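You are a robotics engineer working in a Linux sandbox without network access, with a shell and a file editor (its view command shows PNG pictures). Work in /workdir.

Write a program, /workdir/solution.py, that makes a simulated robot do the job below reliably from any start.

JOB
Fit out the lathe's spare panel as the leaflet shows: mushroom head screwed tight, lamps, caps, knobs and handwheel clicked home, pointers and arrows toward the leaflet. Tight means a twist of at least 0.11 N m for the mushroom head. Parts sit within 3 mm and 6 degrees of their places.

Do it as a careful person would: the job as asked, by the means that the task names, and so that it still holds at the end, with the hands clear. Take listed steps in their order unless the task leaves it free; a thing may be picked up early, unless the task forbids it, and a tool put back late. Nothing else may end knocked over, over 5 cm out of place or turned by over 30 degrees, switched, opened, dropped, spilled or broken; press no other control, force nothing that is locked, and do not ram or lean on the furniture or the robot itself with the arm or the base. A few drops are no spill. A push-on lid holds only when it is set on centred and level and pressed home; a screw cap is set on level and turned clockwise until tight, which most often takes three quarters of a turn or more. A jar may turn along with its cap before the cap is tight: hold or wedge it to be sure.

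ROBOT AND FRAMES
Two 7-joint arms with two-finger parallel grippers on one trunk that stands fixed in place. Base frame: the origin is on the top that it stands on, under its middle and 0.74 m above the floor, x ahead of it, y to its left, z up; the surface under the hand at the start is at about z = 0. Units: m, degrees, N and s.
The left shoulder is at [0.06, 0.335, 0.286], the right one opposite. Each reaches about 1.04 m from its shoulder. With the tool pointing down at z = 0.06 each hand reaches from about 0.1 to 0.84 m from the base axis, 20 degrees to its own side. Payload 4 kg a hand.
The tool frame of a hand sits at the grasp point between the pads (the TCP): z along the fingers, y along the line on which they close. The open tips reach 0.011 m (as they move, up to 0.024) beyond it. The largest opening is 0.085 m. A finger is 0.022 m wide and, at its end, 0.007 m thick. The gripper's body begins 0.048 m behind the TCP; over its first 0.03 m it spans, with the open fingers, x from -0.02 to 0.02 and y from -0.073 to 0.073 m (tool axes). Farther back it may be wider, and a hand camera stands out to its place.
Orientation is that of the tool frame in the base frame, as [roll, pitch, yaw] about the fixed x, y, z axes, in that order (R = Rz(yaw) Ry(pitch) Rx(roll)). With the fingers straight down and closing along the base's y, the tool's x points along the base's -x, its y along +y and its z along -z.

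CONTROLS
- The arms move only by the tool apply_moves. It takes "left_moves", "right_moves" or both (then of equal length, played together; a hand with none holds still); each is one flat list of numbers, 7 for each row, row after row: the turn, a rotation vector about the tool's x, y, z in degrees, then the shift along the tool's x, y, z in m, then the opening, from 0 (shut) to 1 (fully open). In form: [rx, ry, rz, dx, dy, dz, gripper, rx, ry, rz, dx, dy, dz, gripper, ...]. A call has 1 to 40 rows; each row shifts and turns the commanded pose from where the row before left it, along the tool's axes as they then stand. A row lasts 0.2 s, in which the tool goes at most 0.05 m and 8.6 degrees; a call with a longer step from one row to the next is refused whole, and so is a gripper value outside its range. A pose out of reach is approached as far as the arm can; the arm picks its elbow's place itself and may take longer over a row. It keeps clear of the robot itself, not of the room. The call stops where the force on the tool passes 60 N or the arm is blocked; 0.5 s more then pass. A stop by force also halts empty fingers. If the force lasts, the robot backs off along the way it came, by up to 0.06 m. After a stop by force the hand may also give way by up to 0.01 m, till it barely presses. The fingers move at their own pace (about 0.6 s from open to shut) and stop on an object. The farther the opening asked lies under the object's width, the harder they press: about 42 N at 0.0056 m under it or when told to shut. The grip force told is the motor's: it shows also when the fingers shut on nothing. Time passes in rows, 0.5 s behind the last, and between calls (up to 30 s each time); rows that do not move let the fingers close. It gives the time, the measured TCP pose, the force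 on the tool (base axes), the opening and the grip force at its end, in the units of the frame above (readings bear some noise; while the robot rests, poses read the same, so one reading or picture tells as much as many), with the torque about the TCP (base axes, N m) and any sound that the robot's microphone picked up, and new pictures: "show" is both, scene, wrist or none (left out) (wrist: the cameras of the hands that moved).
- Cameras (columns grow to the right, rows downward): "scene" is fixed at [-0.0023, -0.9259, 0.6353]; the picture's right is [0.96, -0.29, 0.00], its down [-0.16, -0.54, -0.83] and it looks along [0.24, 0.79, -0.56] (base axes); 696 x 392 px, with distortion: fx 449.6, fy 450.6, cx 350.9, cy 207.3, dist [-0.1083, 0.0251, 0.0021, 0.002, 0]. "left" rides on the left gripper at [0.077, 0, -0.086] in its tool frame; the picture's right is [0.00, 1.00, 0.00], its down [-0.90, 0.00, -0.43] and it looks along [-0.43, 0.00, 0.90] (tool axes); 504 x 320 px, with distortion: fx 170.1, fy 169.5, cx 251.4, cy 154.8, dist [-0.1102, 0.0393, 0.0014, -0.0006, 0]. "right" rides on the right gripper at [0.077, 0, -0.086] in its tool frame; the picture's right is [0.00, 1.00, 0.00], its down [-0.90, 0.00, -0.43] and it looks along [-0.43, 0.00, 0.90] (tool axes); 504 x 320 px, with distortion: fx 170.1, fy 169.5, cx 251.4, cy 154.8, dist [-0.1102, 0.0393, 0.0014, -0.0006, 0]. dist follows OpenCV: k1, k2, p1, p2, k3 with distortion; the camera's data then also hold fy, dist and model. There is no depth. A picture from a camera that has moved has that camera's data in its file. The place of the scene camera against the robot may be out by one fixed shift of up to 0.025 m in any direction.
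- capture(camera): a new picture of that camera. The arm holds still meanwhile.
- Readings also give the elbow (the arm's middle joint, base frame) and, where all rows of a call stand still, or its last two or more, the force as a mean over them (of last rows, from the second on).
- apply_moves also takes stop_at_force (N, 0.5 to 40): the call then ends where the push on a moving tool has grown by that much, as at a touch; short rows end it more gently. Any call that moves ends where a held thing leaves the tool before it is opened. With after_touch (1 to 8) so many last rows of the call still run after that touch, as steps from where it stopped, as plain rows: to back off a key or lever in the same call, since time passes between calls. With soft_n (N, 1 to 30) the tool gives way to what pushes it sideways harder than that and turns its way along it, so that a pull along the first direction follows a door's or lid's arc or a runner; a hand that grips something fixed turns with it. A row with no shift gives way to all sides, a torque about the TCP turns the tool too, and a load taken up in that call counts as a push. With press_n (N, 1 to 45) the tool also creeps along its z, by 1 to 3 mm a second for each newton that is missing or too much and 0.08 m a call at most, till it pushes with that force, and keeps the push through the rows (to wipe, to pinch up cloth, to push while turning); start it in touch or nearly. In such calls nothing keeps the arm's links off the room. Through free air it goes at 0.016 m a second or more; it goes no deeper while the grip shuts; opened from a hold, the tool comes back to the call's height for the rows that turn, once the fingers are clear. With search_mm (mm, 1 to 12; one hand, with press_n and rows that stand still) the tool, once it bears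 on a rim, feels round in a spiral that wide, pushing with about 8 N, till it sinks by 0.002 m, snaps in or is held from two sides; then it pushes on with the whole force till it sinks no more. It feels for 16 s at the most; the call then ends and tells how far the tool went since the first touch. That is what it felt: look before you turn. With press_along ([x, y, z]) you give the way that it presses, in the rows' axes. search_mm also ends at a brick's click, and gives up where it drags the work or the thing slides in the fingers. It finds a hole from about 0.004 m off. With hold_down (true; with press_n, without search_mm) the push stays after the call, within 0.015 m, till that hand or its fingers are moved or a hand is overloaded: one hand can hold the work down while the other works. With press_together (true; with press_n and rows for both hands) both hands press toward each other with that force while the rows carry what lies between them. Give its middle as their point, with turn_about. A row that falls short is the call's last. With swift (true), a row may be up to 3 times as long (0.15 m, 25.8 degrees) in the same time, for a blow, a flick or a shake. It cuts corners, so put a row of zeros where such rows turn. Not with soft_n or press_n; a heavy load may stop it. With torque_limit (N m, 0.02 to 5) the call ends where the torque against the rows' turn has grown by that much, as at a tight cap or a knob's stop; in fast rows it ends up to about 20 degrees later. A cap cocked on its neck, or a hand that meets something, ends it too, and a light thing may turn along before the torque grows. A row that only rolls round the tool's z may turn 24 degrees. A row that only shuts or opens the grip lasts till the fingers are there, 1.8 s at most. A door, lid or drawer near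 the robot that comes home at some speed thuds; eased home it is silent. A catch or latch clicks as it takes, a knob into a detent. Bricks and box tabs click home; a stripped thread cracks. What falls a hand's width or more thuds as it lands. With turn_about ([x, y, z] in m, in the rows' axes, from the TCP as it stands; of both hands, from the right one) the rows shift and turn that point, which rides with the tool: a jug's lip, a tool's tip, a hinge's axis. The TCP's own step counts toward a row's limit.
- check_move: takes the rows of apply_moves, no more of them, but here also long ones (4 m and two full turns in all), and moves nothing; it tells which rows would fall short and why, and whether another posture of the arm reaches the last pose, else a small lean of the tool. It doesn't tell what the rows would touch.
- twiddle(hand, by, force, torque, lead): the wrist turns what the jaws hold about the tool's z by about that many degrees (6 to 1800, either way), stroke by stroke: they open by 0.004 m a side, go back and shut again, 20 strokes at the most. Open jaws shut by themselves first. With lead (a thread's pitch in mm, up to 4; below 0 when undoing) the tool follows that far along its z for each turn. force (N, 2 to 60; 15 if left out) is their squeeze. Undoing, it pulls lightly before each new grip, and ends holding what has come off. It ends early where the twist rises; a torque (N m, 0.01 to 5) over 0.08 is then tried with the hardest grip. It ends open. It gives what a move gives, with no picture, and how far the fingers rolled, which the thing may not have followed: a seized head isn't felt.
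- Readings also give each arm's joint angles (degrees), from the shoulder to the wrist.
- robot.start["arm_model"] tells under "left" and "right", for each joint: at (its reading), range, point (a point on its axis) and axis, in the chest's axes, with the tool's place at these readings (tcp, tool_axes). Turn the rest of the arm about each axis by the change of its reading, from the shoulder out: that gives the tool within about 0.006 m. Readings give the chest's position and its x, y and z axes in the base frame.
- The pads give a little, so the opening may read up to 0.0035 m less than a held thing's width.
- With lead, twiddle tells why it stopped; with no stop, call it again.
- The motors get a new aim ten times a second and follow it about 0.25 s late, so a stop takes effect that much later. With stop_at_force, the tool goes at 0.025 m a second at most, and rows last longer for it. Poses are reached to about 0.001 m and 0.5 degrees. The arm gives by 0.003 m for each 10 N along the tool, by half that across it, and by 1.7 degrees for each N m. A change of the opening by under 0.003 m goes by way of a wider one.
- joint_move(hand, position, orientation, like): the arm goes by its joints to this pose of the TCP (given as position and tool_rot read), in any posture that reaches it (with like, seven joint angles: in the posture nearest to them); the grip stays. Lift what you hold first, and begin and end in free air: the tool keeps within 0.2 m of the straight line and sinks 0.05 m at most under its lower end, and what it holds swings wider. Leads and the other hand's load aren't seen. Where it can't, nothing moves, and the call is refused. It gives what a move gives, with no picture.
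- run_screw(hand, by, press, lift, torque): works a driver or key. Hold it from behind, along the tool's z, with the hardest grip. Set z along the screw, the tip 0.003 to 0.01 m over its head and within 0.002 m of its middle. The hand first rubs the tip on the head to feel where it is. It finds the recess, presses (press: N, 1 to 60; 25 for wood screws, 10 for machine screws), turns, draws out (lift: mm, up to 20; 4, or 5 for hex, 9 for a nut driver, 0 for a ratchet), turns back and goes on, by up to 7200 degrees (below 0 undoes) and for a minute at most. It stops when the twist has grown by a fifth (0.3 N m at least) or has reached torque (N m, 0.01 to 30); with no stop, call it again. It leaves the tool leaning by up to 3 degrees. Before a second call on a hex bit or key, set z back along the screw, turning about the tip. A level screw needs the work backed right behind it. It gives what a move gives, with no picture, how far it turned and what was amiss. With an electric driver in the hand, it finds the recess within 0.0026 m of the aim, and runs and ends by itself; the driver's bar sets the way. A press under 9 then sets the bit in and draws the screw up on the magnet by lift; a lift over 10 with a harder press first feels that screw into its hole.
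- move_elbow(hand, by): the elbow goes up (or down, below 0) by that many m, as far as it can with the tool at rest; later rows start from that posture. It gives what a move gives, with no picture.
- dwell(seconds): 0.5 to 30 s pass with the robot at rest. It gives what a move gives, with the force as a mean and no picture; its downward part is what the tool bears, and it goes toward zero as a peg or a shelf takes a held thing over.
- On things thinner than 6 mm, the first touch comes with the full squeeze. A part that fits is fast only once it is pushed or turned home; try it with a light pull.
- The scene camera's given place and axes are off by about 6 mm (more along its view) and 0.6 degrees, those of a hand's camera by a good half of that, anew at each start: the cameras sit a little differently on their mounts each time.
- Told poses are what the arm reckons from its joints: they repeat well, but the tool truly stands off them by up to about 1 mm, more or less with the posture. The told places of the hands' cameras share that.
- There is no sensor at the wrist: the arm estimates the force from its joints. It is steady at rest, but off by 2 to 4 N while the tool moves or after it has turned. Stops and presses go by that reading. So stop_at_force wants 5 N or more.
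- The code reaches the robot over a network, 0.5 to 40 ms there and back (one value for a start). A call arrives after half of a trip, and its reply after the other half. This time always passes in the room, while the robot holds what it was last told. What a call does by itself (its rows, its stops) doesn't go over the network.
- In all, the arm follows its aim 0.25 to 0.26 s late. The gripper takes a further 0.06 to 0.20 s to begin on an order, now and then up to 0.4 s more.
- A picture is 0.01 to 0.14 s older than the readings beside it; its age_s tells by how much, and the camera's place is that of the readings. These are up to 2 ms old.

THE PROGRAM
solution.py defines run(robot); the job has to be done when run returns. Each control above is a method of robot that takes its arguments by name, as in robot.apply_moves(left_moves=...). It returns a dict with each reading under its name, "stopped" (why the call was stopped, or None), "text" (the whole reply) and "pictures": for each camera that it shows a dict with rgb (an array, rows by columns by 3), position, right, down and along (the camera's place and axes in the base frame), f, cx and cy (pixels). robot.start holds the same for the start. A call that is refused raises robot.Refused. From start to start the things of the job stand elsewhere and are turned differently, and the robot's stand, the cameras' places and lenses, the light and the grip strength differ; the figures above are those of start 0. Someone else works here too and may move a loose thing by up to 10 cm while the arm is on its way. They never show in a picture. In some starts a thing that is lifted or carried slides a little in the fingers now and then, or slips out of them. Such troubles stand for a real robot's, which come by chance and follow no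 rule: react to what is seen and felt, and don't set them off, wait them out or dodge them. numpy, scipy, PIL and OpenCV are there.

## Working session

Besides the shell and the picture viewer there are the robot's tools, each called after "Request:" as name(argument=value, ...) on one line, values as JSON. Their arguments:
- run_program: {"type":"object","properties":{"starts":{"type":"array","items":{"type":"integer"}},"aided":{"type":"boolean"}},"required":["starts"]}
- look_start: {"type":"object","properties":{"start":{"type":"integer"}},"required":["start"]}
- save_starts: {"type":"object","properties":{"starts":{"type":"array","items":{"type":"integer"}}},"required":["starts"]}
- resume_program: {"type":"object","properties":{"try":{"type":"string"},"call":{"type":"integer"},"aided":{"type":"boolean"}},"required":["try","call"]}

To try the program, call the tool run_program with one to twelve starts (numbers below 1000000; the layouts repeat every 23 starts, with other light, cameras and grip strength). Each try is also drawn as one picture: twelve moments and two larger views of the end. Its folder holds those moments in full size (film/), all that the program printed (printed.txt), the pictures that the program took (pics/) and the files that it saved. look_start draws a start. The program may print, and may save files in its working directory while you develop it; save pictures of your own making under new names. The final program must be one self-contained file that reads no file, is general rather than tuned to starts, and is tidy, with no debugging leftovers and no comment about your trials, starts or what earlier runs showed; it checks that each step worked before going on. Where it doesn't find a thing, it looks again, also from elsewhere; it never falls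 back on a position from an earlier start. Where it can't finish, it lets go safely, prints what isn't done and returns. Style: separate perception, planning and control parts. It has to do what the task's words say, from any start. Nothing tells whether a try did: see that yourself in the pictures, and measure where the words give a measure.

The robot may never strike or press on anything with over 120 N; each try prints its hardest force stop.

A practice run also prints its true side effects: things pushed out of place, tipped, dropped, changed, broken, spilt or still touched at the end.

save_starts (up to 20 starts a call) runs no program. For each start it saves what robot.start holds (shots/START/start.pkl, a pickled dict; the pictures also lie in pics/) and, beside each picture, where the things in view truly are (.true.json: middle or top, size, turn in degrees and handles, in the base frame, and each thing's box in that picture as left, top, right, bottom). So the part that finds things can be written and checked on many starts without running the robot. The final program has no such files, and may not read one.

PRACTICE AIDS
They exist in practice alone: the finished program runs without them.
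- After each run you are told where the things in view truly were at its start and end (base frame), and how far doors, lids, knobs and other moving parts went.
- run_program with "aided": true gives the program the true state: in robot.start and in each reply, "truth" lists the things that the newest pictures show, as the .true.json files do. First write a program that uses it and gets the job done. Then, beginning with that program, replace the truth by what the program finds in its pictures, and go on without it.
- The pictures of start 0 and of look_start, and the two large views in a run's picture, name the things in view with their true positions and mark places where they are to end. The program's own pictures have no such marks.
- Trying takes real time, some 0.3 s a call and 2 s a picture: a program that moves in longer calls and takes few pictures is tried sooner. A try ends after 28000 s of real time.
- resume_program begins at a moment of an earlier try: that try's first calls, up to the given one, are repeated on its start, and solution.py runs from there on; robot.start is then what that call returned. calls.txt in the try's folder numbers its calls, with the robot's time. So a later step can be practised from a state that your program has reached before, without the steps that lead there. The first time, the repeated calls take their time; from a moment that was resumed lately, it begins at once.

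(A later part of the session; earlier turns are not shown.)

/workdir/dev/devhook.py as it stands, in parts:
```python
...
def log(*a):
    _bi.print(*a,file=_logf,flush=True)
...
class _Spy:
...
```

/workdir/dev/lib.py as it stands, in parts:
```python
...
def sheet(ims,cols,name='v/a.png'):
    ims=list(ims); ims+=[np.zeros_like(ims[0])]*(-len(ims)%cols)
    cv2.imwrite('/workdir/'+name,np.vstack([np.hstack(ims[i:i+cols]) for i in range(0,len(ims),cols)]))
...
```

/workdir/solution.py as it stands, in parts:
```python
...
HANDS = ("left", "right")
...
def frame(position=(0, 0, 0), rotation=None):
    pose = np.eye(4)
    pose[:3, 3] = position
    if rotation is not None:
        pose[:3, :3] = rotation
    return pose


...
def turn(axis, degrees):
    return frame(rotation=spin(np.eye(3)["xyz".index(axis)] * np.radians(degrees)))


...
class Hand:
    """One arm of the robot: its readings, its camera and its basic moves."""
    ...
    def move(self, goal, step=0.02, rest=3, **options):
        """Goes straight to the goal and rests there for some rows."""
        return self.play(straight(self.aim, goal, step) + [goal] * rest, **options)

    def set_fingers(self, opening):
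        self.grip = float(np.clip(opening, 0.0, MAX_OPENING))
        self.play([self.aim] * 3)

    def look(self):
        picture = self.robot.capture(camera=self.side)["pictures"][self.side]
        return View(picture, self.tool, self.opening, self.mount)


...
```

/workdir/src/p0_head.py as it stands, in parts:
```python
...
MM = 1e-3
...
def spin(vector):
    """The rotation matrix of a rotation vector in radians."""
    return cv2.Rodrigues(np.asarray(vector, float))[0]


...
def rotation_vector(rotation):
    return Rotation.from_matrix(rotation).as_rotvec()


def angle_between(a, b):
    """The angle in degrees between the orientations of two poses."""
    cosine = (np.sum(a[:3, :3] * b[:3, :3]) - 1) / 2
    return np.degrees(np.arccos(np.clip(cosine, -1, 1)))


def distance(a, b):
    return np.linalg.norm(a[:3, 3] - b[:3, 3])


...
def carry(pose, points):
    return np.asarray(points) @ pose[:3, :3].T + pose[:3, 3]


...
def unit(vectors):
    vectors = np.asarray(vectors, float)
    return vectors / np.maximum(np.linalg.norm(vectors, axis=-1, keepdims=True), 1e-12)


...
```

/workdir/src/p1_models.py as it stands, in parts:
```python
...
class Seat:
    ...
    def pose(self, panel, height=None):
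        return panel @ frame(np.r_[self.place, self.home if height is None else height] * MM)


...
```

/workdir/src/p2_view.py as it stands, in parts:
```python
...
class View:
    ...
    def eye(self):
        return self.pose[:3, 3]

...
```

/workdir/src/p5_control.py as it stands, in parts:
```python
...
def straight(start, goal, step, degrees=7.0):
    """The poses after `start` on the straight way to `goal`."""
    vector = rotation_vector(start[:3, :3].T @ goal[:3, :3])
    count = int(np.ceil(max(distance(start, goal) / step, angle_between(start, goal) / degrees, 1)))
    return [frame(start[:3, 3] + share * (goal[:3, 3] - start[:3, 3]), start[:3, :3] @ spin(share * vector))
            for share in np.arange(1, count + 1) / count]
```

```bash
cd /workdir && grep -v '^right\|^chest\|^left_\|^time' runs/009_start0/log.txt | cut -c1-420; cat runs/009_start0/printed.txt
```

```text
#1 56.3 apply l n2  [240.6 -21.4 130.2] [-179.9, 0.1, -90.0] F [-1.8, 2.2, 1.7] Mz -0.24 w 56.4 [51, 26, -16, 111, 10, 44, 17]  
#2 58.0 apply l n6  [240.8 -21.7  75.5] [179.9, 0.0, -90.0] F [-1.1, 1.29, 0.29] Mz -0.26 w 56.4 [53, 32, -13, 114, 12, 35, 16]  
#3 view 0 left
#4 60.1 apply l n8  [240.6 -21.6  31.5] [179.9, -0.1, -90.0] F [-1.87, 1.22, 1.46] Mz -0.28 w 56.4 [55, 38, -10, 116, 14, 28, 14]  
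#5 view 1 left
#6 61.6 apply l n3  [240.7 -21.7  31.5] [179.9, -0.1, -90.0] F [-1.46, 1.24, 1.83] Mz -0.26 w 39.6 [55, 38, -10, 116, 14, 28, 14]  
#7 63.7 apply l n8  [241.2 -21.4 130.1] [179.9, -0.1, -90.0] F [-1.3, 1.69, 1.07] Mz -0.08 w 39.6 [51, 26, -15, 111, 10, 44, 18]  
#8 view 2 left
===== mushroom head zero at TCP z 76.6
#9 65.0 apply l n3  [328.6 -91.8 130.1] [-180.0, -0.1, -90.0] F [-2.9, 0.3, 0.3] Mz -0.15 w 39.6 [48, 37, -14, 90, 11, 54, 24]  
#10 66.7 apply l n6  [328.  -91.7 106.5] [-180.0, -0.1, -90.0] F [-3.15, 2.19, 0.63] Mz -0.11 w 39.6 [49, 39, -14, 92, 11, 51, 23]  
#11 view 3 left
[([0.328, -0.092, 0.089], 163.0, 0, [0.075, 0.103])]
#12 68.8 apply l n11 {'stop_at_force': 6} [328.9 -91.8  95.4] [179.9, -0.1, -90.0] F [2.2, -2.5, 0.2] Mz 0.02 w 39.6 [49, 40, -14, 92, 12, 49, 23] STOP stopped in row 8 (left hand): the force on the tool changed by as much as was asked; the commanded pose now lies on the row's line, as far along as the tool got 
#13 view 4 left
[([0.329, -0.092, 0.078], 163.0, 0, [0.064, 0.092])]
#14 70.3 apply l n5 {'press_n': 6} [328.9 -91.8  95.4] [-180.0, -0.1, -90.0] F [3.22, -0.57, 5.02] Mz 0.01 w 39.6 [49, 40, -14, 92, 12, 49, 23]  
#15 view 5 left
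[([0.329, -0.092, 0.078], 163.0, 0, [0.064, 0.092])]
#16 90.4 twidd l n0 {'by': 240, 'force': 20, 'torque': 0.16, 'lead': 1.5} [329.3 -91.9  94.4] [179.6, 0.1, -149.9] F [3.26, -0.42, 1.17] Mz 0.07 w 57.9 [39, 44, -31, 91, 27, 53, 71]  {'fingers rolled': 240.0, 'strokes': 3}
fingers rolled: 240.0
strokes: 3
#17 view 6 left
[([0.329, -0.092, 0.077], -77.0, 0, [0.063, 0.091])]
#18 110.7 twidd l n0 {'by': 240, 'force': 20, 'torque': 0.16, 'lead': 1.5} [328.1 -91.8  93.6] [179.6, -0.4, 150.1] F [0.86, -1.79, -0.13] Mz 0.24 w 57.9 [31, 49, -47, 91, 40, 59, 120]  {'fingers rolled': 240.0, 'strokes': 3}
fingers rolled: 240.0
strokes: 3
#19 view 7 left
[([0.329, -0.092, 0.076], 43.0, 0, [0.062, 0.09])]
#20 140.5 twidd l n0 {'by': 240, 'force': 20, 'torque': 0.16, 'lead': 1.5} [329.3 -92.6  93.7] [179.2, 0.9, -90.0] F [2.86, -0.29, -0.33] Mz -0.02 w 57.9 [47, 41, -17, 90, 14, 51, 21]  {'fingers rolled': 240.0, 'strokes': 3}
fingers rolled: 240.0
strokes: 3
#21 view 8 left
[([0.329, -0.092, 0.075], 163.0, 0, [0.061, 0.089])]
#22 160.9 twidd l n0 {'by': 240, 'force': 20, 'torque': 0.16, 'lead': 1.5} [329.7 -92.5  92.6] [178.0, -0.5, -150.2] F [1.5, -0.98, 0.18] Mz 0.09 w 57.9 [37, 46, -34, 89, 28, 56, 70]  {'fingers rolled': 240.0, 'strokes': 3}
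fingers rolled: 240.0
strokes: 3
#23 view 9 left
[([0.329, -0.092, 0.074], -78.0, 0, [0.06, 0.088])]
#24 187.1 twidd l n0 {'by': 240, 'force': 20, 'torque': 0.16, 'lead': 1.5} [329.4 -93.1  91.6] [178.8, 1.6, -86.5] F [0.28, -2.1, 1.46] Mz -0.05 w 57.9 [47, 42, -17, 90, 14, 52, 18] STOP the twist at the wrist rose to the torque asked for {'fingers rolled': 111.0, 'strokes': 4}
fingers rolled: 111.0
strokes: 4
stopped: the twist at the wrist rose to the torque asked for
#25 view 10 left
[([0.329, -0.092, 0.073], 168.0, 0, [0.059, 0.087])]
#26 199.0 twidd l n0 {'by': 240, 'force': 20, 'torque': 0.16, 'lead': 1.5} [329.3 -93.4  91.8] [178.6, 1.4, -94.3] F [0.4, -0.84, -0.22] Mz 0.05 w 57.9 [46, 42, -19, 90, 16, 53, 24] STOP the twist at the wrist rose to the torque asked for {'fingers rolled': 2.0, 'strokes': 2}
fingers rolled: 2.0
strokes: 2
stopped: the twist at the wrist rose to the torque asked for
#27 view 11 left
[([0.329, -0.092, 0.073], 164.0, 0, [0.059, 0.087])]
#28 200.3 apply l n3  [329.3 -93.3  91.7] [178.6, 1.4, -94.3] F [0.5, -1.21, -0.31] Mz 0.09 w 69.9 [46, 42, -19, 90, 16, 53, 24]  
#29 view 12 left
#30 201.8 apply l n5  [329.3 -93.1 130. ] [178.6, 1.4, -94.3] F [-0.98, -0.61, 0.58] Mz -0.02 w 69.9 [45, 39, -20, 87, 14, 58, 25]  
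#31 view 13 left
[([0.329, -0.092, 0.073], 164.0, 0, [0.059, 0.087])]
```

View /workdir/runs/009_start0/film.png

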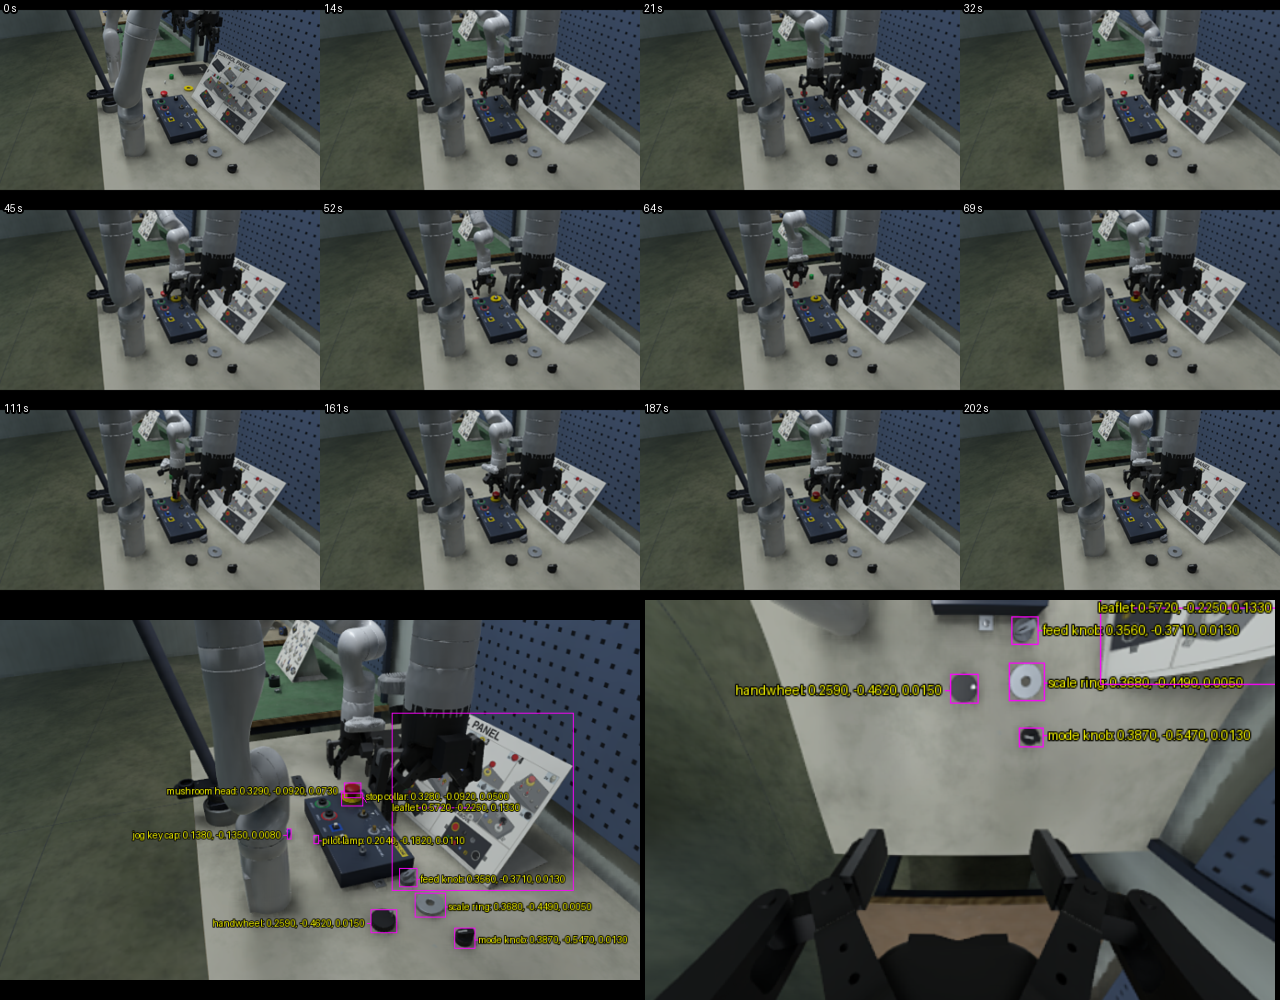

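```bash
cd /workdir && sed -n 50,70p runs/009_start0/calls.txt; cat > dev/e7.py <<'EOF'
DOWN=turn('x',180)
def run(robot):
    robot=_Spy(robot); rd=dict(robot.start); H={s:Hand(robot,s,rd) for s in HANDS}
    D=lambda x,y,z,a:frame((x,y,z))@turn('z',a)@DOWN
    L,R=H['left'],H['right']
    def tr(): log([(t['centre'],t['yaw'],t['tilt'],t['foot_top_z']) for t in robot.truth if 'mush' in t['name']])
    P=lambda a:D(.3287,-.0919,.0915,a)
    L.move(P(-10)); L.set_fingers(0); L.look(); tr()
    for a in list(range(-25,-101,-15))+list(range(-104,-200,-4)):
        L.move(P(a),rest=3); log('   Mz',a,L.readings['left_moment'], L.readings.get('left_mean moment'))
        if a%20==0: L.look(); tr()
    L.set_fingers(.052); L.look(); tr()
    log(L.readings['text'])
EOF
cat src/p*.py dev/devhook.py dev/e7.py > solution.py
```

```text
50 70.3 s capture
51 90.4 s twiddle
52 90.4 s capture
53 110.7 s twiddle
54 110.7 s capture
55 140.5 s twiddle
56 140.5 s capture
57 160.9 s twiddle
58 160.9 s capture
59 187.1 s twiddle
60 187.1 s capture
61 199.0 s twiddle
62 199.0 s capture
63 200.3 s apply_moves
64 200.3 s capture
65 201.8 s apply_moves
66 201.8 s capture
```

Request:
resume_program(try="009_start0", call=57, aided=true)

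```text
start 0: the program ran to its end; ended at 213 s after 41 calls; force stops 0; side effects: none; picture: runs/010_start0/film.png
truly, at the start (base frame, m): stop collar middle [0.469, 0.061, 0.005], turned -146.0 degrees; scale ring middle [0.368, -0.449, 0.005], turned 178.0 degrees; mushroom head middle [0.302, 0.032, 0.014], turned 161.0 degrees; pilot lamp middle [0.353, 0.169, 0.011], turned -171.0 degrees; button cap middle [0.416, 0.227, 0.015], turned -103.0 degrees; pilot lamp middle [0.204, -0.182, 0.011], turned -9.0 degrees; button cap middle [0.137, 0.123, 0.015], turned 76.0 degrees; mode knob middle [0.387, -0.547, 0.013], turned 79.0 degrees; feed knob middle [0.356, -0.371, 0.013], turned 116.0 degrees; jog key cap middle [0.138, -0.135, 0.008], turned -32.0 degrees; reset key cap middle [0.404, -0.168, 0.008], turned -173.0 degrees; handwheel middle [0.259, -0.462, 0.015], turned 5.0 degrees; leaflet middle [0.572, -0.225, 0.133], turned -81.0 degrees; notebook middle [0.62, 0.3, 0.007], turned -96.0 degrees
truly, at the end (base frame, m): stop collar middle [0.328, -0.092, 0.05], turned -146.0 degrees; scale ring middle [0.368, -0.449, 0.005], turned 178.0 degrees; mushroom head middle [0.329, -0.092, 0.073], turned 163.0 degrees; pilot lamp middle [0.353, 0.169, 0.011], turned -171.0 degrees; button cap middle [0.416, 0.227, 0.015], turned -103.0 degrees; pilot lamp middle [0.204, -0.182, 0.011], turned -9.0 degrees; mode knob middle [0.387, -0.547, 0.013], turned 79.0 degrees; feed knob middle [0.356, -0.371, 0.013], turned 116.0 degrees; jog key cap middle [0.138, -0.135, 0.008], turned -32.0 degrees; reset key cap middle [0.404, -0.168, 0.008], turned -173.0 degrees; handwheel middle [0.259, -0.462, 0.015], turned 5.0 degrees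; leaflet middle [0.572, -0.225, 0.133], turned -81.0 degrees
```

```bash
cd /workdir && cut -c1-260 runs/010_start0/log.txt | grep -v '   Mz'
```

```text
#1 166.2 apply l n24  [329.2 -92.4  92.5] [179.9, 0.0, -9.8] F [1.63, -1.38, -0.3] Mz -0.24 w 57.9 [60, 39, 4, 93, -3, 48, -45]  
#2 167.7 apply l n3  [329.2 -92.1  92.6] [-180.0, 0.0, -9.8] F [0.9, -0.36, 0.16] Mz -0.15 w 39.9 [60, 39, 4, 93, -3, 48, -45]  
#3 view 0 left
[([0.329, -0.092, 0.074], -78.0, 0, [0.06, 0.088])]
#4 169.5 apply l n6  [329.2 -92.1  92.5] [180.0, 0.0, -24.5] F [2.28, -2.66, -0.54] Mz -0.04 w 39.9 [57, 39, 0, 93, 0, 48, -33]  
#5 171.2 apply l n6  [329.2 -92.1  92.5] [180.0, 0.0, -39.6] F [1.54, -2.39, 0.82] Mz -0.12 w 39.9 [54, 40, -5, 92, 4, 48, -21]  
#6 view 1 left
[([0.329, -0.092, 0.074], -107.0, 0, [0.059, 0.088])]
#7 172.9 apply l n6  [329.2 -92.1  92.4] [-180.0, 0.0, -54.9] F [0.83, -1.85, 0.17] Mz -0.01 w 39.9 [52, 40, -9, 92, 8, 48, -9]  
#8 174.6 apply l n6  [329.2 -92.1  92.3] [-180.0, 0.0, -69.7] F [1.21, -0.73, 0.06] Mz -0.16 w 39.9 [49, 40, -13, 92, 11, 49, 3]  
#9 176.3 apply l n6  [329.2 -92.1  92.3] [-180.0, 0.0, -84.7] F [0.6, -2.08, 0.16] Mz -0.02 w 39.9 [47, 41, -17, 92, 14, 49, 15]  
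#10 178.0 apply l n6  [329.2 -92.1  92.2] [-180.0, 0.0, -99.6] F [0.59, -0.45, -0.13] Mz -0.05 w 39.9 [44, 41, -21, 92, 18, 50, 27]  
#11 view 2 left
[([0.329, -0.092, 0.073], -167.0, 0, [0.059, 0.087])]
#12 179.3 apply l n4  [329.2 -92.1  92.2] [180.0, 0.0, -103.6] F [1.18, -3.37, 1.84] Mz 0.12 w 39.9 [44, 42, -22, 92, 19, 50, 31]  
#13 180.6 apply l n4  [329.2 -92.1  92.2] [-180.0, 0.0, -107.6] F [1.3, -1.13, -0.29] Mz -0.06 w 39.9 [43, 42, -23, 92, 20, 50, 34]  
#14 181.9 apply l n4  [329.2 -92.1  92.2] [180.0, 0.0, -111.5] F [0.57, -1.16, 0.99] Mz -0.02 w 39.9 [43, 42, -24, 92, 21, 50, 37]  
#15 183.2 apply l n4  [329.2 -92.1  92.2] [-180.0, 0.0, -115.6] F [1.05, -1.08, 1.47] Mz 0.21 w 39.9 [42, 42, -25, 92, 22, 51, 40]  
#16 184.5 apply l n4  [329.2 -92.1  92.1] [-180.0, 0.0, -119.6] F [1.69, -0.29, -1.12] Mz 0.14 w 39.9 [41, 42, -26, 92, 23, 51, 44]  
#17 view 3 left
[([0.329, -0.092, 0.073], 173.0, 0, [0.059, 0.087])]
#18 185.8 apply l n4  [329.2 -92.1  92.1] [-180.0, 0.0, -123.2] F [2.67, -1.68, 1.27] Mz 0.26 w 39.9 [41, 43, -27, 92, 23, 51, 46]  
#19 187.1 apply l n4  [329.2 -92.1  92.1] [-180.0, 0.0, -127.4] F [-0.01, -2.23, 1.35] Mz 0.34 w 39.9 [40, 43, -28, 92, 24, 51, 50]  
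#20 188.4 apply l n4  [329.2 -92.1  92.1] [180.0, 0.0, -130.0] F [-0.13, -0.38, -2.04] Mz 1.02 w 39.9 [40, 43, -29, 92, 25, 52, 52]  
#21 190.5 apply l n4  [329.1 -91.9  91.7] [-179.9, 0.0, -134.6] F [0.34, -2.74, 0.06] Mz 0.76 w 39.6 [39, 43, -30, 92, 26, 52, 56]  
#22 191.8 apply l n4  [328.6 -92.3  91.7] [-179.9, 0.0, -138.5] F [0.87, -0.55, -2.6] Mz 0.83 w 39.6 [39, 44, -31, 92, 27, 52, 59]  
#23 view 4 left
[([0.329, -0.092, 0.073], 163.0, 0, [0.059, 0.087])]
#24 193.1 apply l n4  [329.  -92.   91.8] [-180.0, 0.0, -142.0] F [0.72, -2.51, -2.16] Mz 1.03 w 39.3 [38, 44, -32, 92, 28, 52, 62]  
#25 194.4 apply l n4  [329.6 -91.6  91.8] [179.9, 0.1, -145.3] F [0.67, 0.95, -2.78] Mz 1.44 w 39.6 [38, 44, -33, 92, 28, 53, 65]  
#26 196.4 apply l n4  [328.7 -92.2  91.7] [179.9, -0.1, -149.9] F [1.81, -0.15, 0.44] Mz 1.16 w 39.9 [37, 45, -34, 92, 29, 53, 68]  
#27 197.7 apply l n4  [329.4 -91.8  91.7] [179.9, -0.1, -154.3] F [0.45, -1.05, -2.33] Mz 1.18 w 39.9 [36, 45, -35, 92, 30, 54, 72]  
#28 199.0 apply l n4  [328.6 -92.2  91.6] [179.8, -0.3, -158.4] F [0.68, -1.06, -2.54] Mz 0.84 w 39.6 [36, 45, -36, 91, 31, 54, 76]  
#29 view 5 left
[([0.329, -0.092, 0.073], 163.0, 0, [0.059, 0.087])]
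#30 200.3 apply l n4  [328.7 -92.1  91.8] [179.9, 0.0, -162.3] F [2.23, -1.78, -3.38] Mz 1.03 w 39.3 [35, 46, -37, 92, 32, 54, 79]  
#31 201.8 apply l n4  [329.2 -92.   91.9] [179.8, 0.0, -165.8] F [1.03, -0.76, -0.32] Mz 1.26 w 39.3 [35, 46, -38, 91, 33, 55, 82]  
#32 203.1 apply l n4  [330.6 -91.8  92. ] [-179.8, -0.2, -169.7] F [2.98, -1.65, -4.13] Mz 1.27 w 39.6 [34, 46, -39, 92, 34, 54, 85]  
#33 204.3 apply l n4  [329.  -92.1  91.6] [180.0, -0.1, -174.3] F [4.05, 0.9, -2.34] Mz 1.09 w 39.9 [34, 46, -40, 92, 35, 55, 89]  
#34 205.7 apply l n4  [328.3 -92.1  91.6] [180.0, -0.2, -178.2] F [-1.06, 1.34, -2.17] Mz 1.1 w 39.9 [33, 47, -41, 91, 36, 56, 92]  
#35 view 6 left
[([0.329, -0.092, 0.073], 162.0, 0, [0.059, 0.087])]
#36 207.0 apply l n4  [329.3 -92.   91.8] [180.0, 0.1, 177.3] F [1.48, -1.48, -2.67] Mz 0.87 w 39.6 [33, 47, -42, 92, 37, 56, 96]  
#37 208.3 apply l n4  [329.8 -92.1  92. ] [179.9, 0.1, 173.7] F [1.42, -1.92, -4.33] Mz 1.04 w 39.3 [32, 48, -43, 91, 37, 56, 99]  
#38 209.6 apply l n4  [329.5 -92.1  92.2] [-180.0, 0.1, 170.2] F [1.42, -0.29, 1.26] Mz 1.46 w 39.6 [32, 48, -44, 92, 38, 56, 102]  
#39 210.9 apply l n4  [330.  -92.3  91.8] [-179.9, 0.2, 166.3] F [2.31, -3.06, -1.03] Mz 1.34 w 39.6 [32, 48, -45, 92, 39, 57, 105]  
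#40 212.9 apply l n3  [329.2 -91.7  92.3] [-179.9, 0.2, 164.3] F [1.04, -1.34, -0.88] Mz 0.26 w 51.9 [31, 48, -45, 92, 39, 57, 106]  
#41 view 7 left
[([0.329, -0.092, 0.073], 163.0, 0, [0.059, 0.087])]
time: 212.9
left_position: [0.3292, -0.0917, 0.0923]
left_tool_rot: [-179.9, 0.2, 164.3]
left_contact_force: [-0.3, -0.9, 1.0]
left_mean force: [1.04, -1.34, -0.88]
left_moment: [0.13, 0.52, 0.26]
left_opening: 0.0519
left_grip_force: 0.1
left_joint angles: [31.3, 48.3, -45.3, 91.7, 39.4, 56.9, 106.4]
left_elbow: [0.3302, 0.1751, 0.569]
right_position: [0.2493, -0.5506, 0.3299]
right_tool_rot: [180.0, 0.2, 89.9]
right_contact_force: [1.3, -3.1, 0.0]
right_mean force: [1.17, -2.83, -0.13]
right_moment: [0.71, 0.14, -0.05]
right_opening: 0.0852
right_grip_force: 0.0
right_joint angles: [-54.4, -2.2, -4.7, 104.5, -0.1, 77.5, 139.7]
right_elbow: [0.0462, -0.3191, 0.7058]
left joints allow a turn about the tool's z of: [80.0, -360.0]
chest position: [-0.0, -0.0001, 0.2859]
chest axes: [[1.0, 0.0, 0.0], [0.0, 1.0, 0.0], [0.0, 0.0, 1.0]]
```

```bash
cd /workdir && cat > src/p4a_arm.py <<'EOF'


# ======================================================================================
# Planning
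# ======================================================================================

class Arm:
    """The kinematics of one arm, built from the robot's own description of it."""

    def __init__(self, model, chest):
        self.zero, self.limits = np.radians(model["at"]), np.radians(model["range"])
        self.points = carry(chest, model["point"])
        self.axes = unit(np.array(model["axis"]) @ chest[:3, :3].T)
        self.tool = chest @ frame(model["tcp"], Rotation.from_matrix(np.transpose(model["tool_axes"])).as_matrix())
        self.base = self.points[1] * [1, 1, 0]

    def chain(self, joints):
        """The joints' points and axes and the tool's pose."""
        rotation, offset = np.eye(3), np.zeros(3)
        points, axes = np.empty((7, 3)), np.empty((7, 3))
        for index, angle in enumerate(joints - self.zero):
            points[index], axes[index] = rotation @ self.points[index] + offset, rotation @ self.axes[index]
            rotation = rotation @ spin(self.axes[index] * angle)
            offset = points[index] - rotation @ self.points[index]
        return points, axes, frame(offset, rotation) @ self.tool

    def solve(self, goal, joints, free=(1,) * 7):
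        """The nearest joint angles that bring the tool to the goal, or None."""
        for _ in range(15):
            points, axes, tool = self.chain(joints)
            error = np.r_[goal[:3, 3] - tool[:3, 3], 0.3 * rotation_vector(goal[:3, :3] @ tool[:3, :3].T)]
            if np.linalg.norm(error) < 0.5 * MM:
                return joints
            jacobian = np.c_[np.cross(axes, tool[:3, 3] - points), 0.3 * axes].T * free
            step = jacobian.T @ np.linalg.solve(jacobian @ jacobian.T + 1e-4 * np.eye(6), error)
            joints = joints + step / max(1.0, np.abs(step).max() / 0.5)
        return None
EOF
cat > dev/t6.py <<'EOF'
from dev.lib import *
import re
s=pickle.load(open('shots/0/start.pkl','rb'))
chest=frame(s['chest position'],np.transpose(s['chest axes']))
A={h[0]:Arm(s['arm_model'][h],chest) for h in HANDS}
last={h[0]:(Hand(None,h,s).tool,Hand(None,h,s).joints) for h in HANDS}
for l in open('runs/008_start0/log.txt'):
    m=re.match(r'#(\d+) \S+ apply (\w) n(\d+) (\{.*?\})? ?\[(.*?)\] \[(.*?)\] F .* w \S+ \[(.*?)\]',l)
    if not m: continue
    h=m[2]; T=frame(np.array(m[5].split(),float)*MM,Rotation.from_euler('xyz',eval(m[6]),degrees=True).as_matrix()); q=np.radians(eval(m[7]))
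    T0,q0=last[h]; last[h]=T,q
    if distance(T,T0)<.1 and angle_between(T,T0)<30: continue
    p=q0
    for P in straight(T0,T,.02,4): p=A[h].solve(P,p)
    print(m[1],h,np.degrees(q).round(),'pred err',np.degrees(p-q).round(),'elbow err',(np.linalg.norm(A[h].chain(p)[0][3]-A[h].chain(q)[0][3])*1e3).round())
EOF
python3 -m dev.t6
```

```text
1 r [-55.  -2.  -5. 104.   0.  78. 140.] pred err [-3. -0. -3.  0. -0. -1. -0.] elbow err 2.0
2 l [  9.  16. -19.  99.   6.  66.  70.] pred err [ 1.  0.  1.  0. -0. -1.  0.] elbow err 3.0
3 l [ 47.  47. -34.  78.  27.  63.  85.] pred err [ 0. -1.  1.  0. -0. -0.  0.] elbow err 5.0
5 l [ 57.  43. -14.  78.  11.  60.  17.] pred err [ 0. -0.  0.  1.  0. -0. -0.] elbow err 3.0
7 l [ 71.  42.  10.  79.  -8.  60. -59.] pred err [-1. -0. -1.  0.  1. -0. -1.] elbow err 4.0
9 l [  79.   43.   25.   80.  -19.   61. -111.] pred err [ 0.  0.  1. -0. -1.  0.  1.] elbow err 2.0
11 l [ 45.  28.  -6. 102.   3.  51.   8.] pred err [-1. -0.  0. -1.  1. -0. -0.] elbow err 2.0
12 l [ 25.  36. -13.  92.   9.  53.  49.] pred err [ 0. -0.  1.  0.  0. -0.  0.] elbow err 2.0
18 l [ 26.  36. -12.  92.   9.  53.  49.] pred err [-1. -0. -1.  1.  1. -0. -0.] elbow err 4.0
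20 l [ 50.  37. -12.  90.  10.  54.  25.] pred err [ 0. -0.  0.  0. -1. -0.  0.] elbow err 1.0
29 l [ 40.  25. -15. 113.   9.  43.  30.] pred err [-0. -0.  0.  0. -0. -0.  0.] elbow err 2.0
37 l [ 49.  37. -13.  90.  10.  54.  24.] pred err [-0.  0. -1. -0.  1.  1. -0.] elbow err 2.0
51 l [ 16.  20. -16. 122.   8.  39.  53.] pred err [ 0. -0.  1. -0. -0.  0.  1.] elbow err 2.0
59 l [ 55.  33. -16.  99.  11.  50.  15.] pred err [-1. -0. -1. -0.  1. -0. -1.] elbow err 5.0
74 l [  4.  24. -16. 115.  10.  42.  64.] pred err [ 0. -0.  0.  0. -0. -0.  0.] elbow err 0.0
82 l [ 54.  33. -18.  99.  12.  50.  14.] pred err [ 0.  0.  1. -0. -0. -0.  0.] elbow err 2.0
98 l [ 79.  33.  -2.  96.   2.  51. -50.] pred err [-0.  0. -0.  0. -1. -0.  0.] elbow err 3.0
104 l [ 78.  33.  -3.  96.   2.  51. -50.] pred err [ 1.  0.  0.  0. -1. -0.  0.] elbow err 3.0
106 l [ 60.  44. -18.  77.  14.  61.  10.] pred err [ 0.  0.  0. -0. -0. -0. -0.] elbow err 4.0
122 l [ 58.  48.   6.  65.  -6.  66. -59.] pred err [-0.  0.  0.  0.  0.  1.  1.] elbow err 4.0
128 l [ 58.  48.   6.  65.  -5.  66. -58.] pred err [-0.  0. -0.  0. -0.  0. -1.] elbow err 2.0
130 l [  84.   49.   26.   66.  -21.   68. -148.] pred err [-0.  0.  0.  0. -0.  0.  1.] elbow err 4.0
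142 l [ 38.  -2.  32. 110.   1.  72.  -7.] pred err [ 4. -0.  3. -0.  0.  0. -0.] elbow err 2.0
143 r [-33.  19. -14. 122.   8.  39. 103.] pred err [-1.  1. -2.  0.  1.  0. -1.] elbow err 4.0
149 r [-34.  20. -16. 122.   9.  39. 102.] pred err [ 0. -1.  1.  0. -0. -0.  0.] elbow err 4.0
151 r [-15.   8. -23. 141.   6.  33.  77.] pred err [-0. -0. -0. -0.  0. -0. -0.] elbow err 4.0
160 r [-64.  32. -43. 110.  29.  49.  -5.] pred err [ 0.  0. -0.  0. -0.  0. -0.] elbow err 2.0
168 r [-56.  34. -73. 128.  44.  51.  45.] pred err [-0.  1. -0. -0.  0.  0. -1.] elbow err 5.0
169 r [-21.  49. -85. 124.  56.  65.  88.] pred err [-0.  0.  0. -0. -0.  0. -0.] elbow err 1.0
185 r [-94.  40. -88. 136.  50.  55.  67.] pred err [-0. -1.  1.  0.  0. -0.  0.] elbow err 6.0
191 r [-93.  38. -87. 136.  50.  54.  68.] pred err [-1. -0.  1.  0. -0. -1.  0.] elbow err 2.0
193 r [-43.  13. -56. 140.  19.  34. -28.] pred err [-1.  1. -2. -0.  1.  1. -1.] elbow err 5.0
```

```bash
cd /workdir && python3 -c "
from dev.lib import *
ims=[]
for i in range(24):
    s=pickle.load(open(f'shots/{i}/start.pkl','rb'))
    im=cv2.resize(s['pictures']['scene']['rgb'][...,::-1],(400,225),interpolation=cv2.INTER_AREA); cv2.putText(im,str(i),(5,20),0,.7,(0,255,255),2); ims.append(im)
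sheet(ims,4)
"
```

```text
(no output)
```

View /workdir/v/a.png

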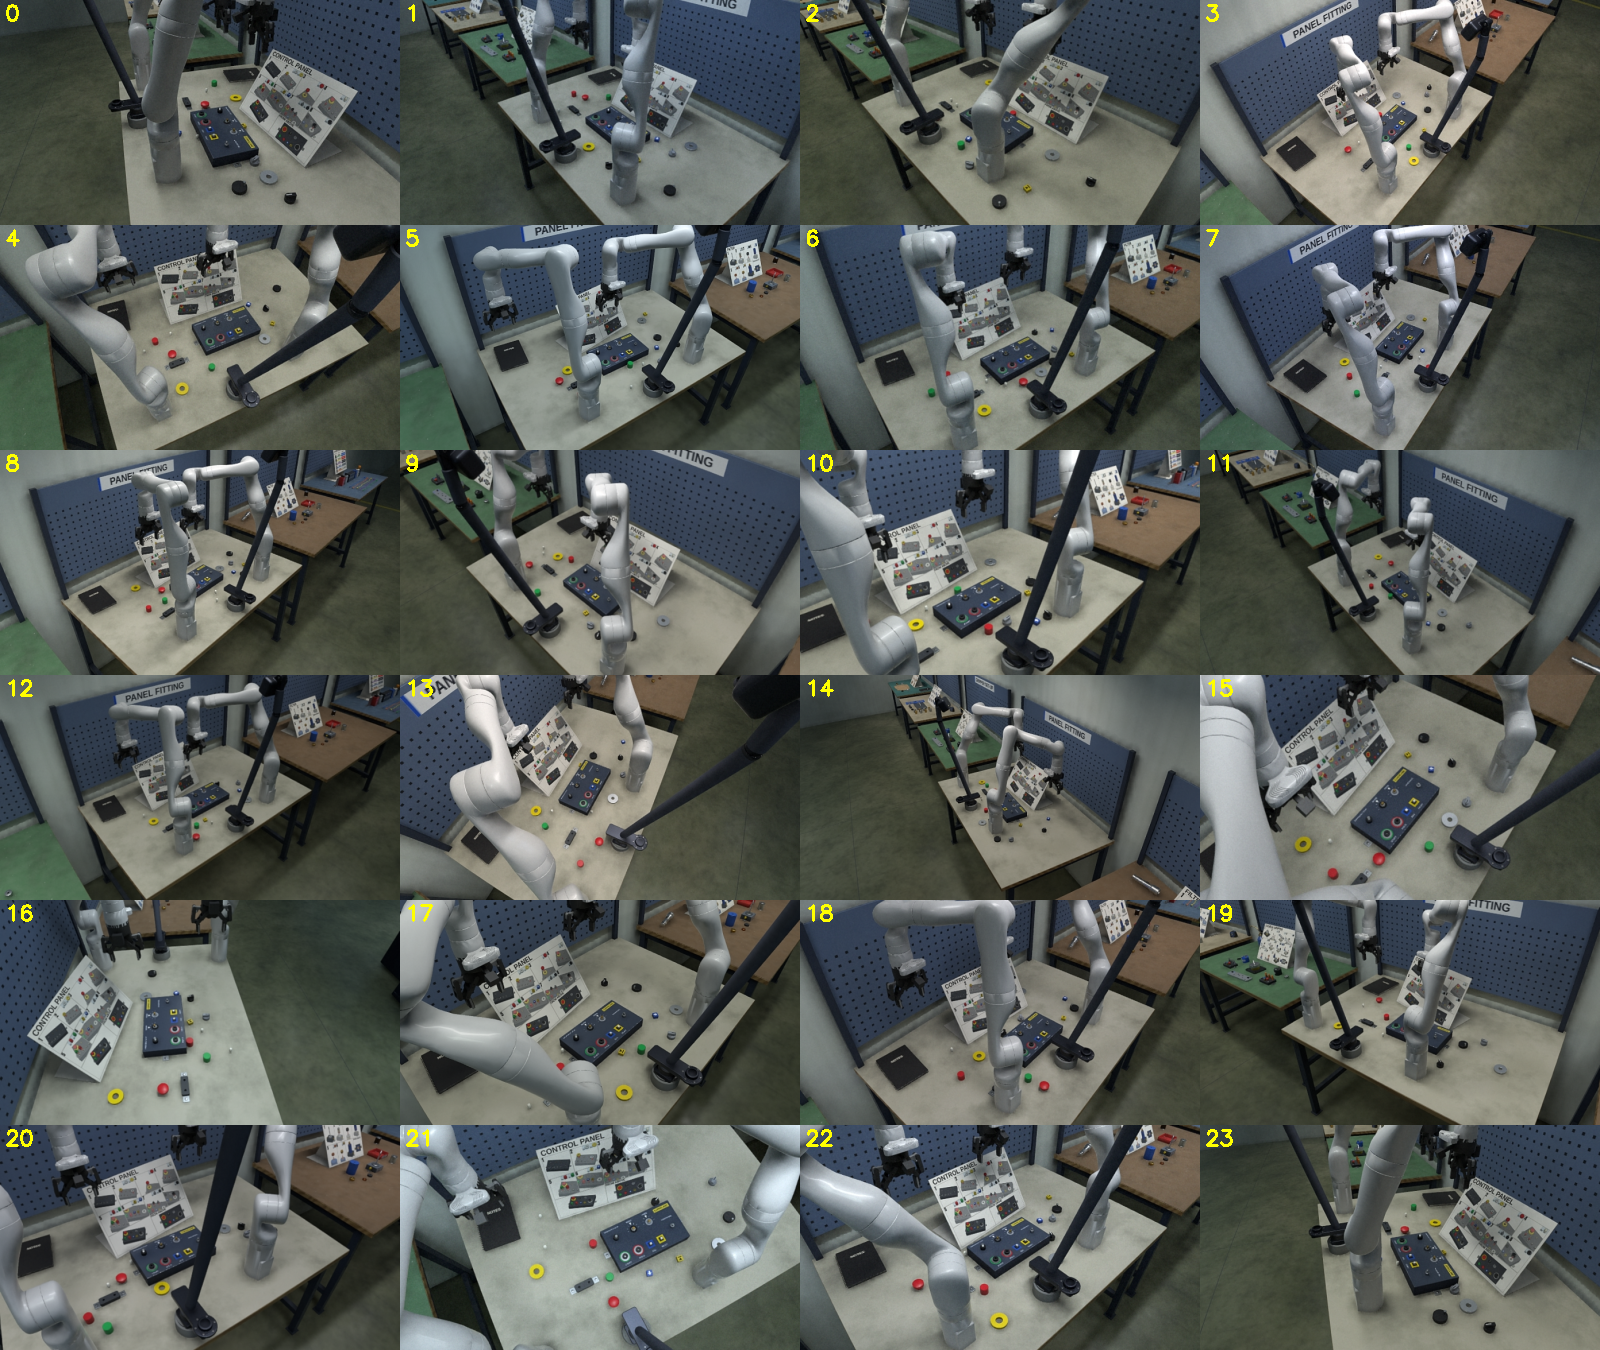

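```bash
cd /workdir && grep -n "elbow\|joint_move" dev/e*.py | cut -c1-220; grep -n -i "elbow\|jm\|joint" runs/006_start0/printed.txt | head -20 | cut -c1-260; python3 -c "
from dev.lib import *
for i in range(23):
    s=pickle.load(open(f'shots/{i}/start.pkl','rb'))
    print(i,*[(np.array(s[h+'_position']),np.round(s[h+'_joint angles']).astype(int).tolist()) for h in HANDS])
" | sed 's/array//g'
```

```text
dev/e3.py:23:    b.last=robot.joint_move(hand='right',position=[0.2,-0.02,0.25],orientation=[180,0,0],like=[60,10,0,110,0,60,-60]); print(b.last['text'][:900], b.last['time']-t0)
dev/e4.py:21:    b.last=robot.joint_move(hand='right',position=[0.3,-0.3,0.36],orientation=[180,0,-90],like=[10,10,0,110,0,60,-100])
36:left_joint angles: [-10.2, -9.9, -7.7, 107.2, -1.4, 82.5, 92.9]
37:left_elbow: [-0.013, 0.3231, 0.7]
44:right_joint angles: [59.5, 8.6, -7.0, 108.4, 1.3, 63.2, -66.8]
45:right_elbow: [0.0961, -0.2792, 0.702]
0 (([0.43, 0.17, 0.32]), [-2, 16, -33, 88, 9, 79, 148]) (([ 0.42, -0.18,  0.35]), [-12, 16, -47, 85, 12, 84, 146])
1 (([0.41, 0.46, 0.29]), [28, 16, 64, 100, -15, 73, -141]) (([ 0.37, -0.05,  0.29]), [35, 17, -9, 90, 3, 73, 136])
2 (([0.44, 0.13, 0.33]), [6, 19, -30, 83, 10, 81, 144]) (([ 0.38, -0.27,  0.37]), [118, -28, 73, 95, 27, 93, 134])
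3 (([0.42, 0.18, 0.34]), [-7, 15, -39, 86, 9, 82, 148]) (([ 0.44, -0.14,  0.3 ]), [0, 20, -37, 87, 12, 77, 142])
4 (([0.45, 0.3 , 0.35]), [-31, 16, -47, 85, 12, 84, 164]) (([ 0.37, -0.06,  0.35]), [34, 15, -10, 82, 2, 84, 136])
5 (([0.43, 0.53, 0.34]), [-4, 17, 34, 83, -9, 83, -142]) (([0.38, 0.01, 0.28]), [47, 23, 0, 83, 0, 74, 133])
6 (([0.44, 0.15, 0.3 ]), [8, 18, -24, 88, 8, 76, 147]) (([ 0.42, -0.18,  0.37]), [-16, 16, -50, 83, 12, 87, 146])
7 (([0.43, 0.17, 0.33]), [-1, 16, -33, 86, 8, 81, 148]) (([ 0.41, -0.21,  0.34]), [-33, 21, -73, 90, 20, 84, 139])
8 (([0.38, 0.25, 0.37]), [-23, 5, -40, 90, 3, 86, 163]) (([ 0.37, -0.03,  0.33]), [38, 17, -7, 82, 2, 81, 135])
9 (([0.4 , 0.49, 0.29]), [17, 13, 52, 100, -11, 72, -142]) (([0.37, 0.05, 0.24]), [50, 27, 1, 82, 0, 70, 130])
10 (([0.41, 0.22, 0.28]), [-10, 12, -34, 100, 7, 70, 154]) (([ 0.42, -0.2 ,  0.33]), [-26, 19, -62, 90, 17, 81, 142])
11 (([0.43, 0.49, 0.35]), [10, 14, 43, 86, -9, 84, -146]) (([ 0.38, -0.02,  0.3 ]), [43, 20, -3, 84, 1, 76, 134])
12 (([0.51, 0.37, 0.33]), [29, 24, 53, 80, -19, 85, -157]) (([ 0.38, -0.  ,  0.3 ]), [44, 21, -4, 81, 1, 78, 133])
13 (([ 0.46, -0.01,  0.37]), [35, 31, -12, 53, 6, 97, 136]) (([ 0.49, -0.48,  0.32]), [12, 25, 50, 81, -19, 83, -143])
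14 (([0.45, 0.07, 0.34]), [18, 24, -24, 72, 9, 86, 139]) (([ 0.46, -0.43,  0.28]), [27, 21, 56, 95, -18, 74, -147])
15 (([0.34, 0.31, 0.37]), [96, -24, 62, 100, 21, 91, 145]) (([ 0.46, -0.05,  0.36]), [29, 24, -10, 65, 4, 91, 142])
16 (([0.4 , 0.22, 0.37]), [-39, 27, -87, 87, 27, 92, 133]) (([ 0.45, -0.11,  0.3 ]), [8, 23, -33, 83, 12, 78, 139])
17 (([0.43, 0.34, 0.34]), [-55, 36, -96, 90, 36, 94, 140]) (([ 0.45, -0.07,  0.36]), [9, 27, -43, 67, 18, 92, 132])
18 (([0.43, 0.42, 0.37]), [31, 11, 57, 86, -9, 88, -154]) (([ 0.46, -0.05,  0.27]), [27, 26, -12, 80, 6, 75, 141])
19 (([0.41, 0.2 , 0.29]), [-2, 13, -27, 97, 6, 71, 153]) (([ 0.42, -0.18,  0.27]), [-12, 20, -47, 97, 15, 70, 142])
20 (([0.44, 0.15, 0.29]), [0, 19, -35, 89, 12, 75, 143]) (([ 0.46, -0.28,  0.32]), [-41, 33, -79, 87, 32, 87, 142])
21 (([0.48, 0.25, 0.35]), [-28, 26, -60, 79, 22, 88, 149]) (([ 0.43, -0.15,  0.35]), [-4, 18, -40, 81, 11, 85, 144])
22 (([0.37, 0.28, 0.35]), [119, -34, 68, 99, 31, 94, 128]) (([ 0.44, -0.12,  0.31]), [3, 22, -38, 83, 14, 79, 139])
```

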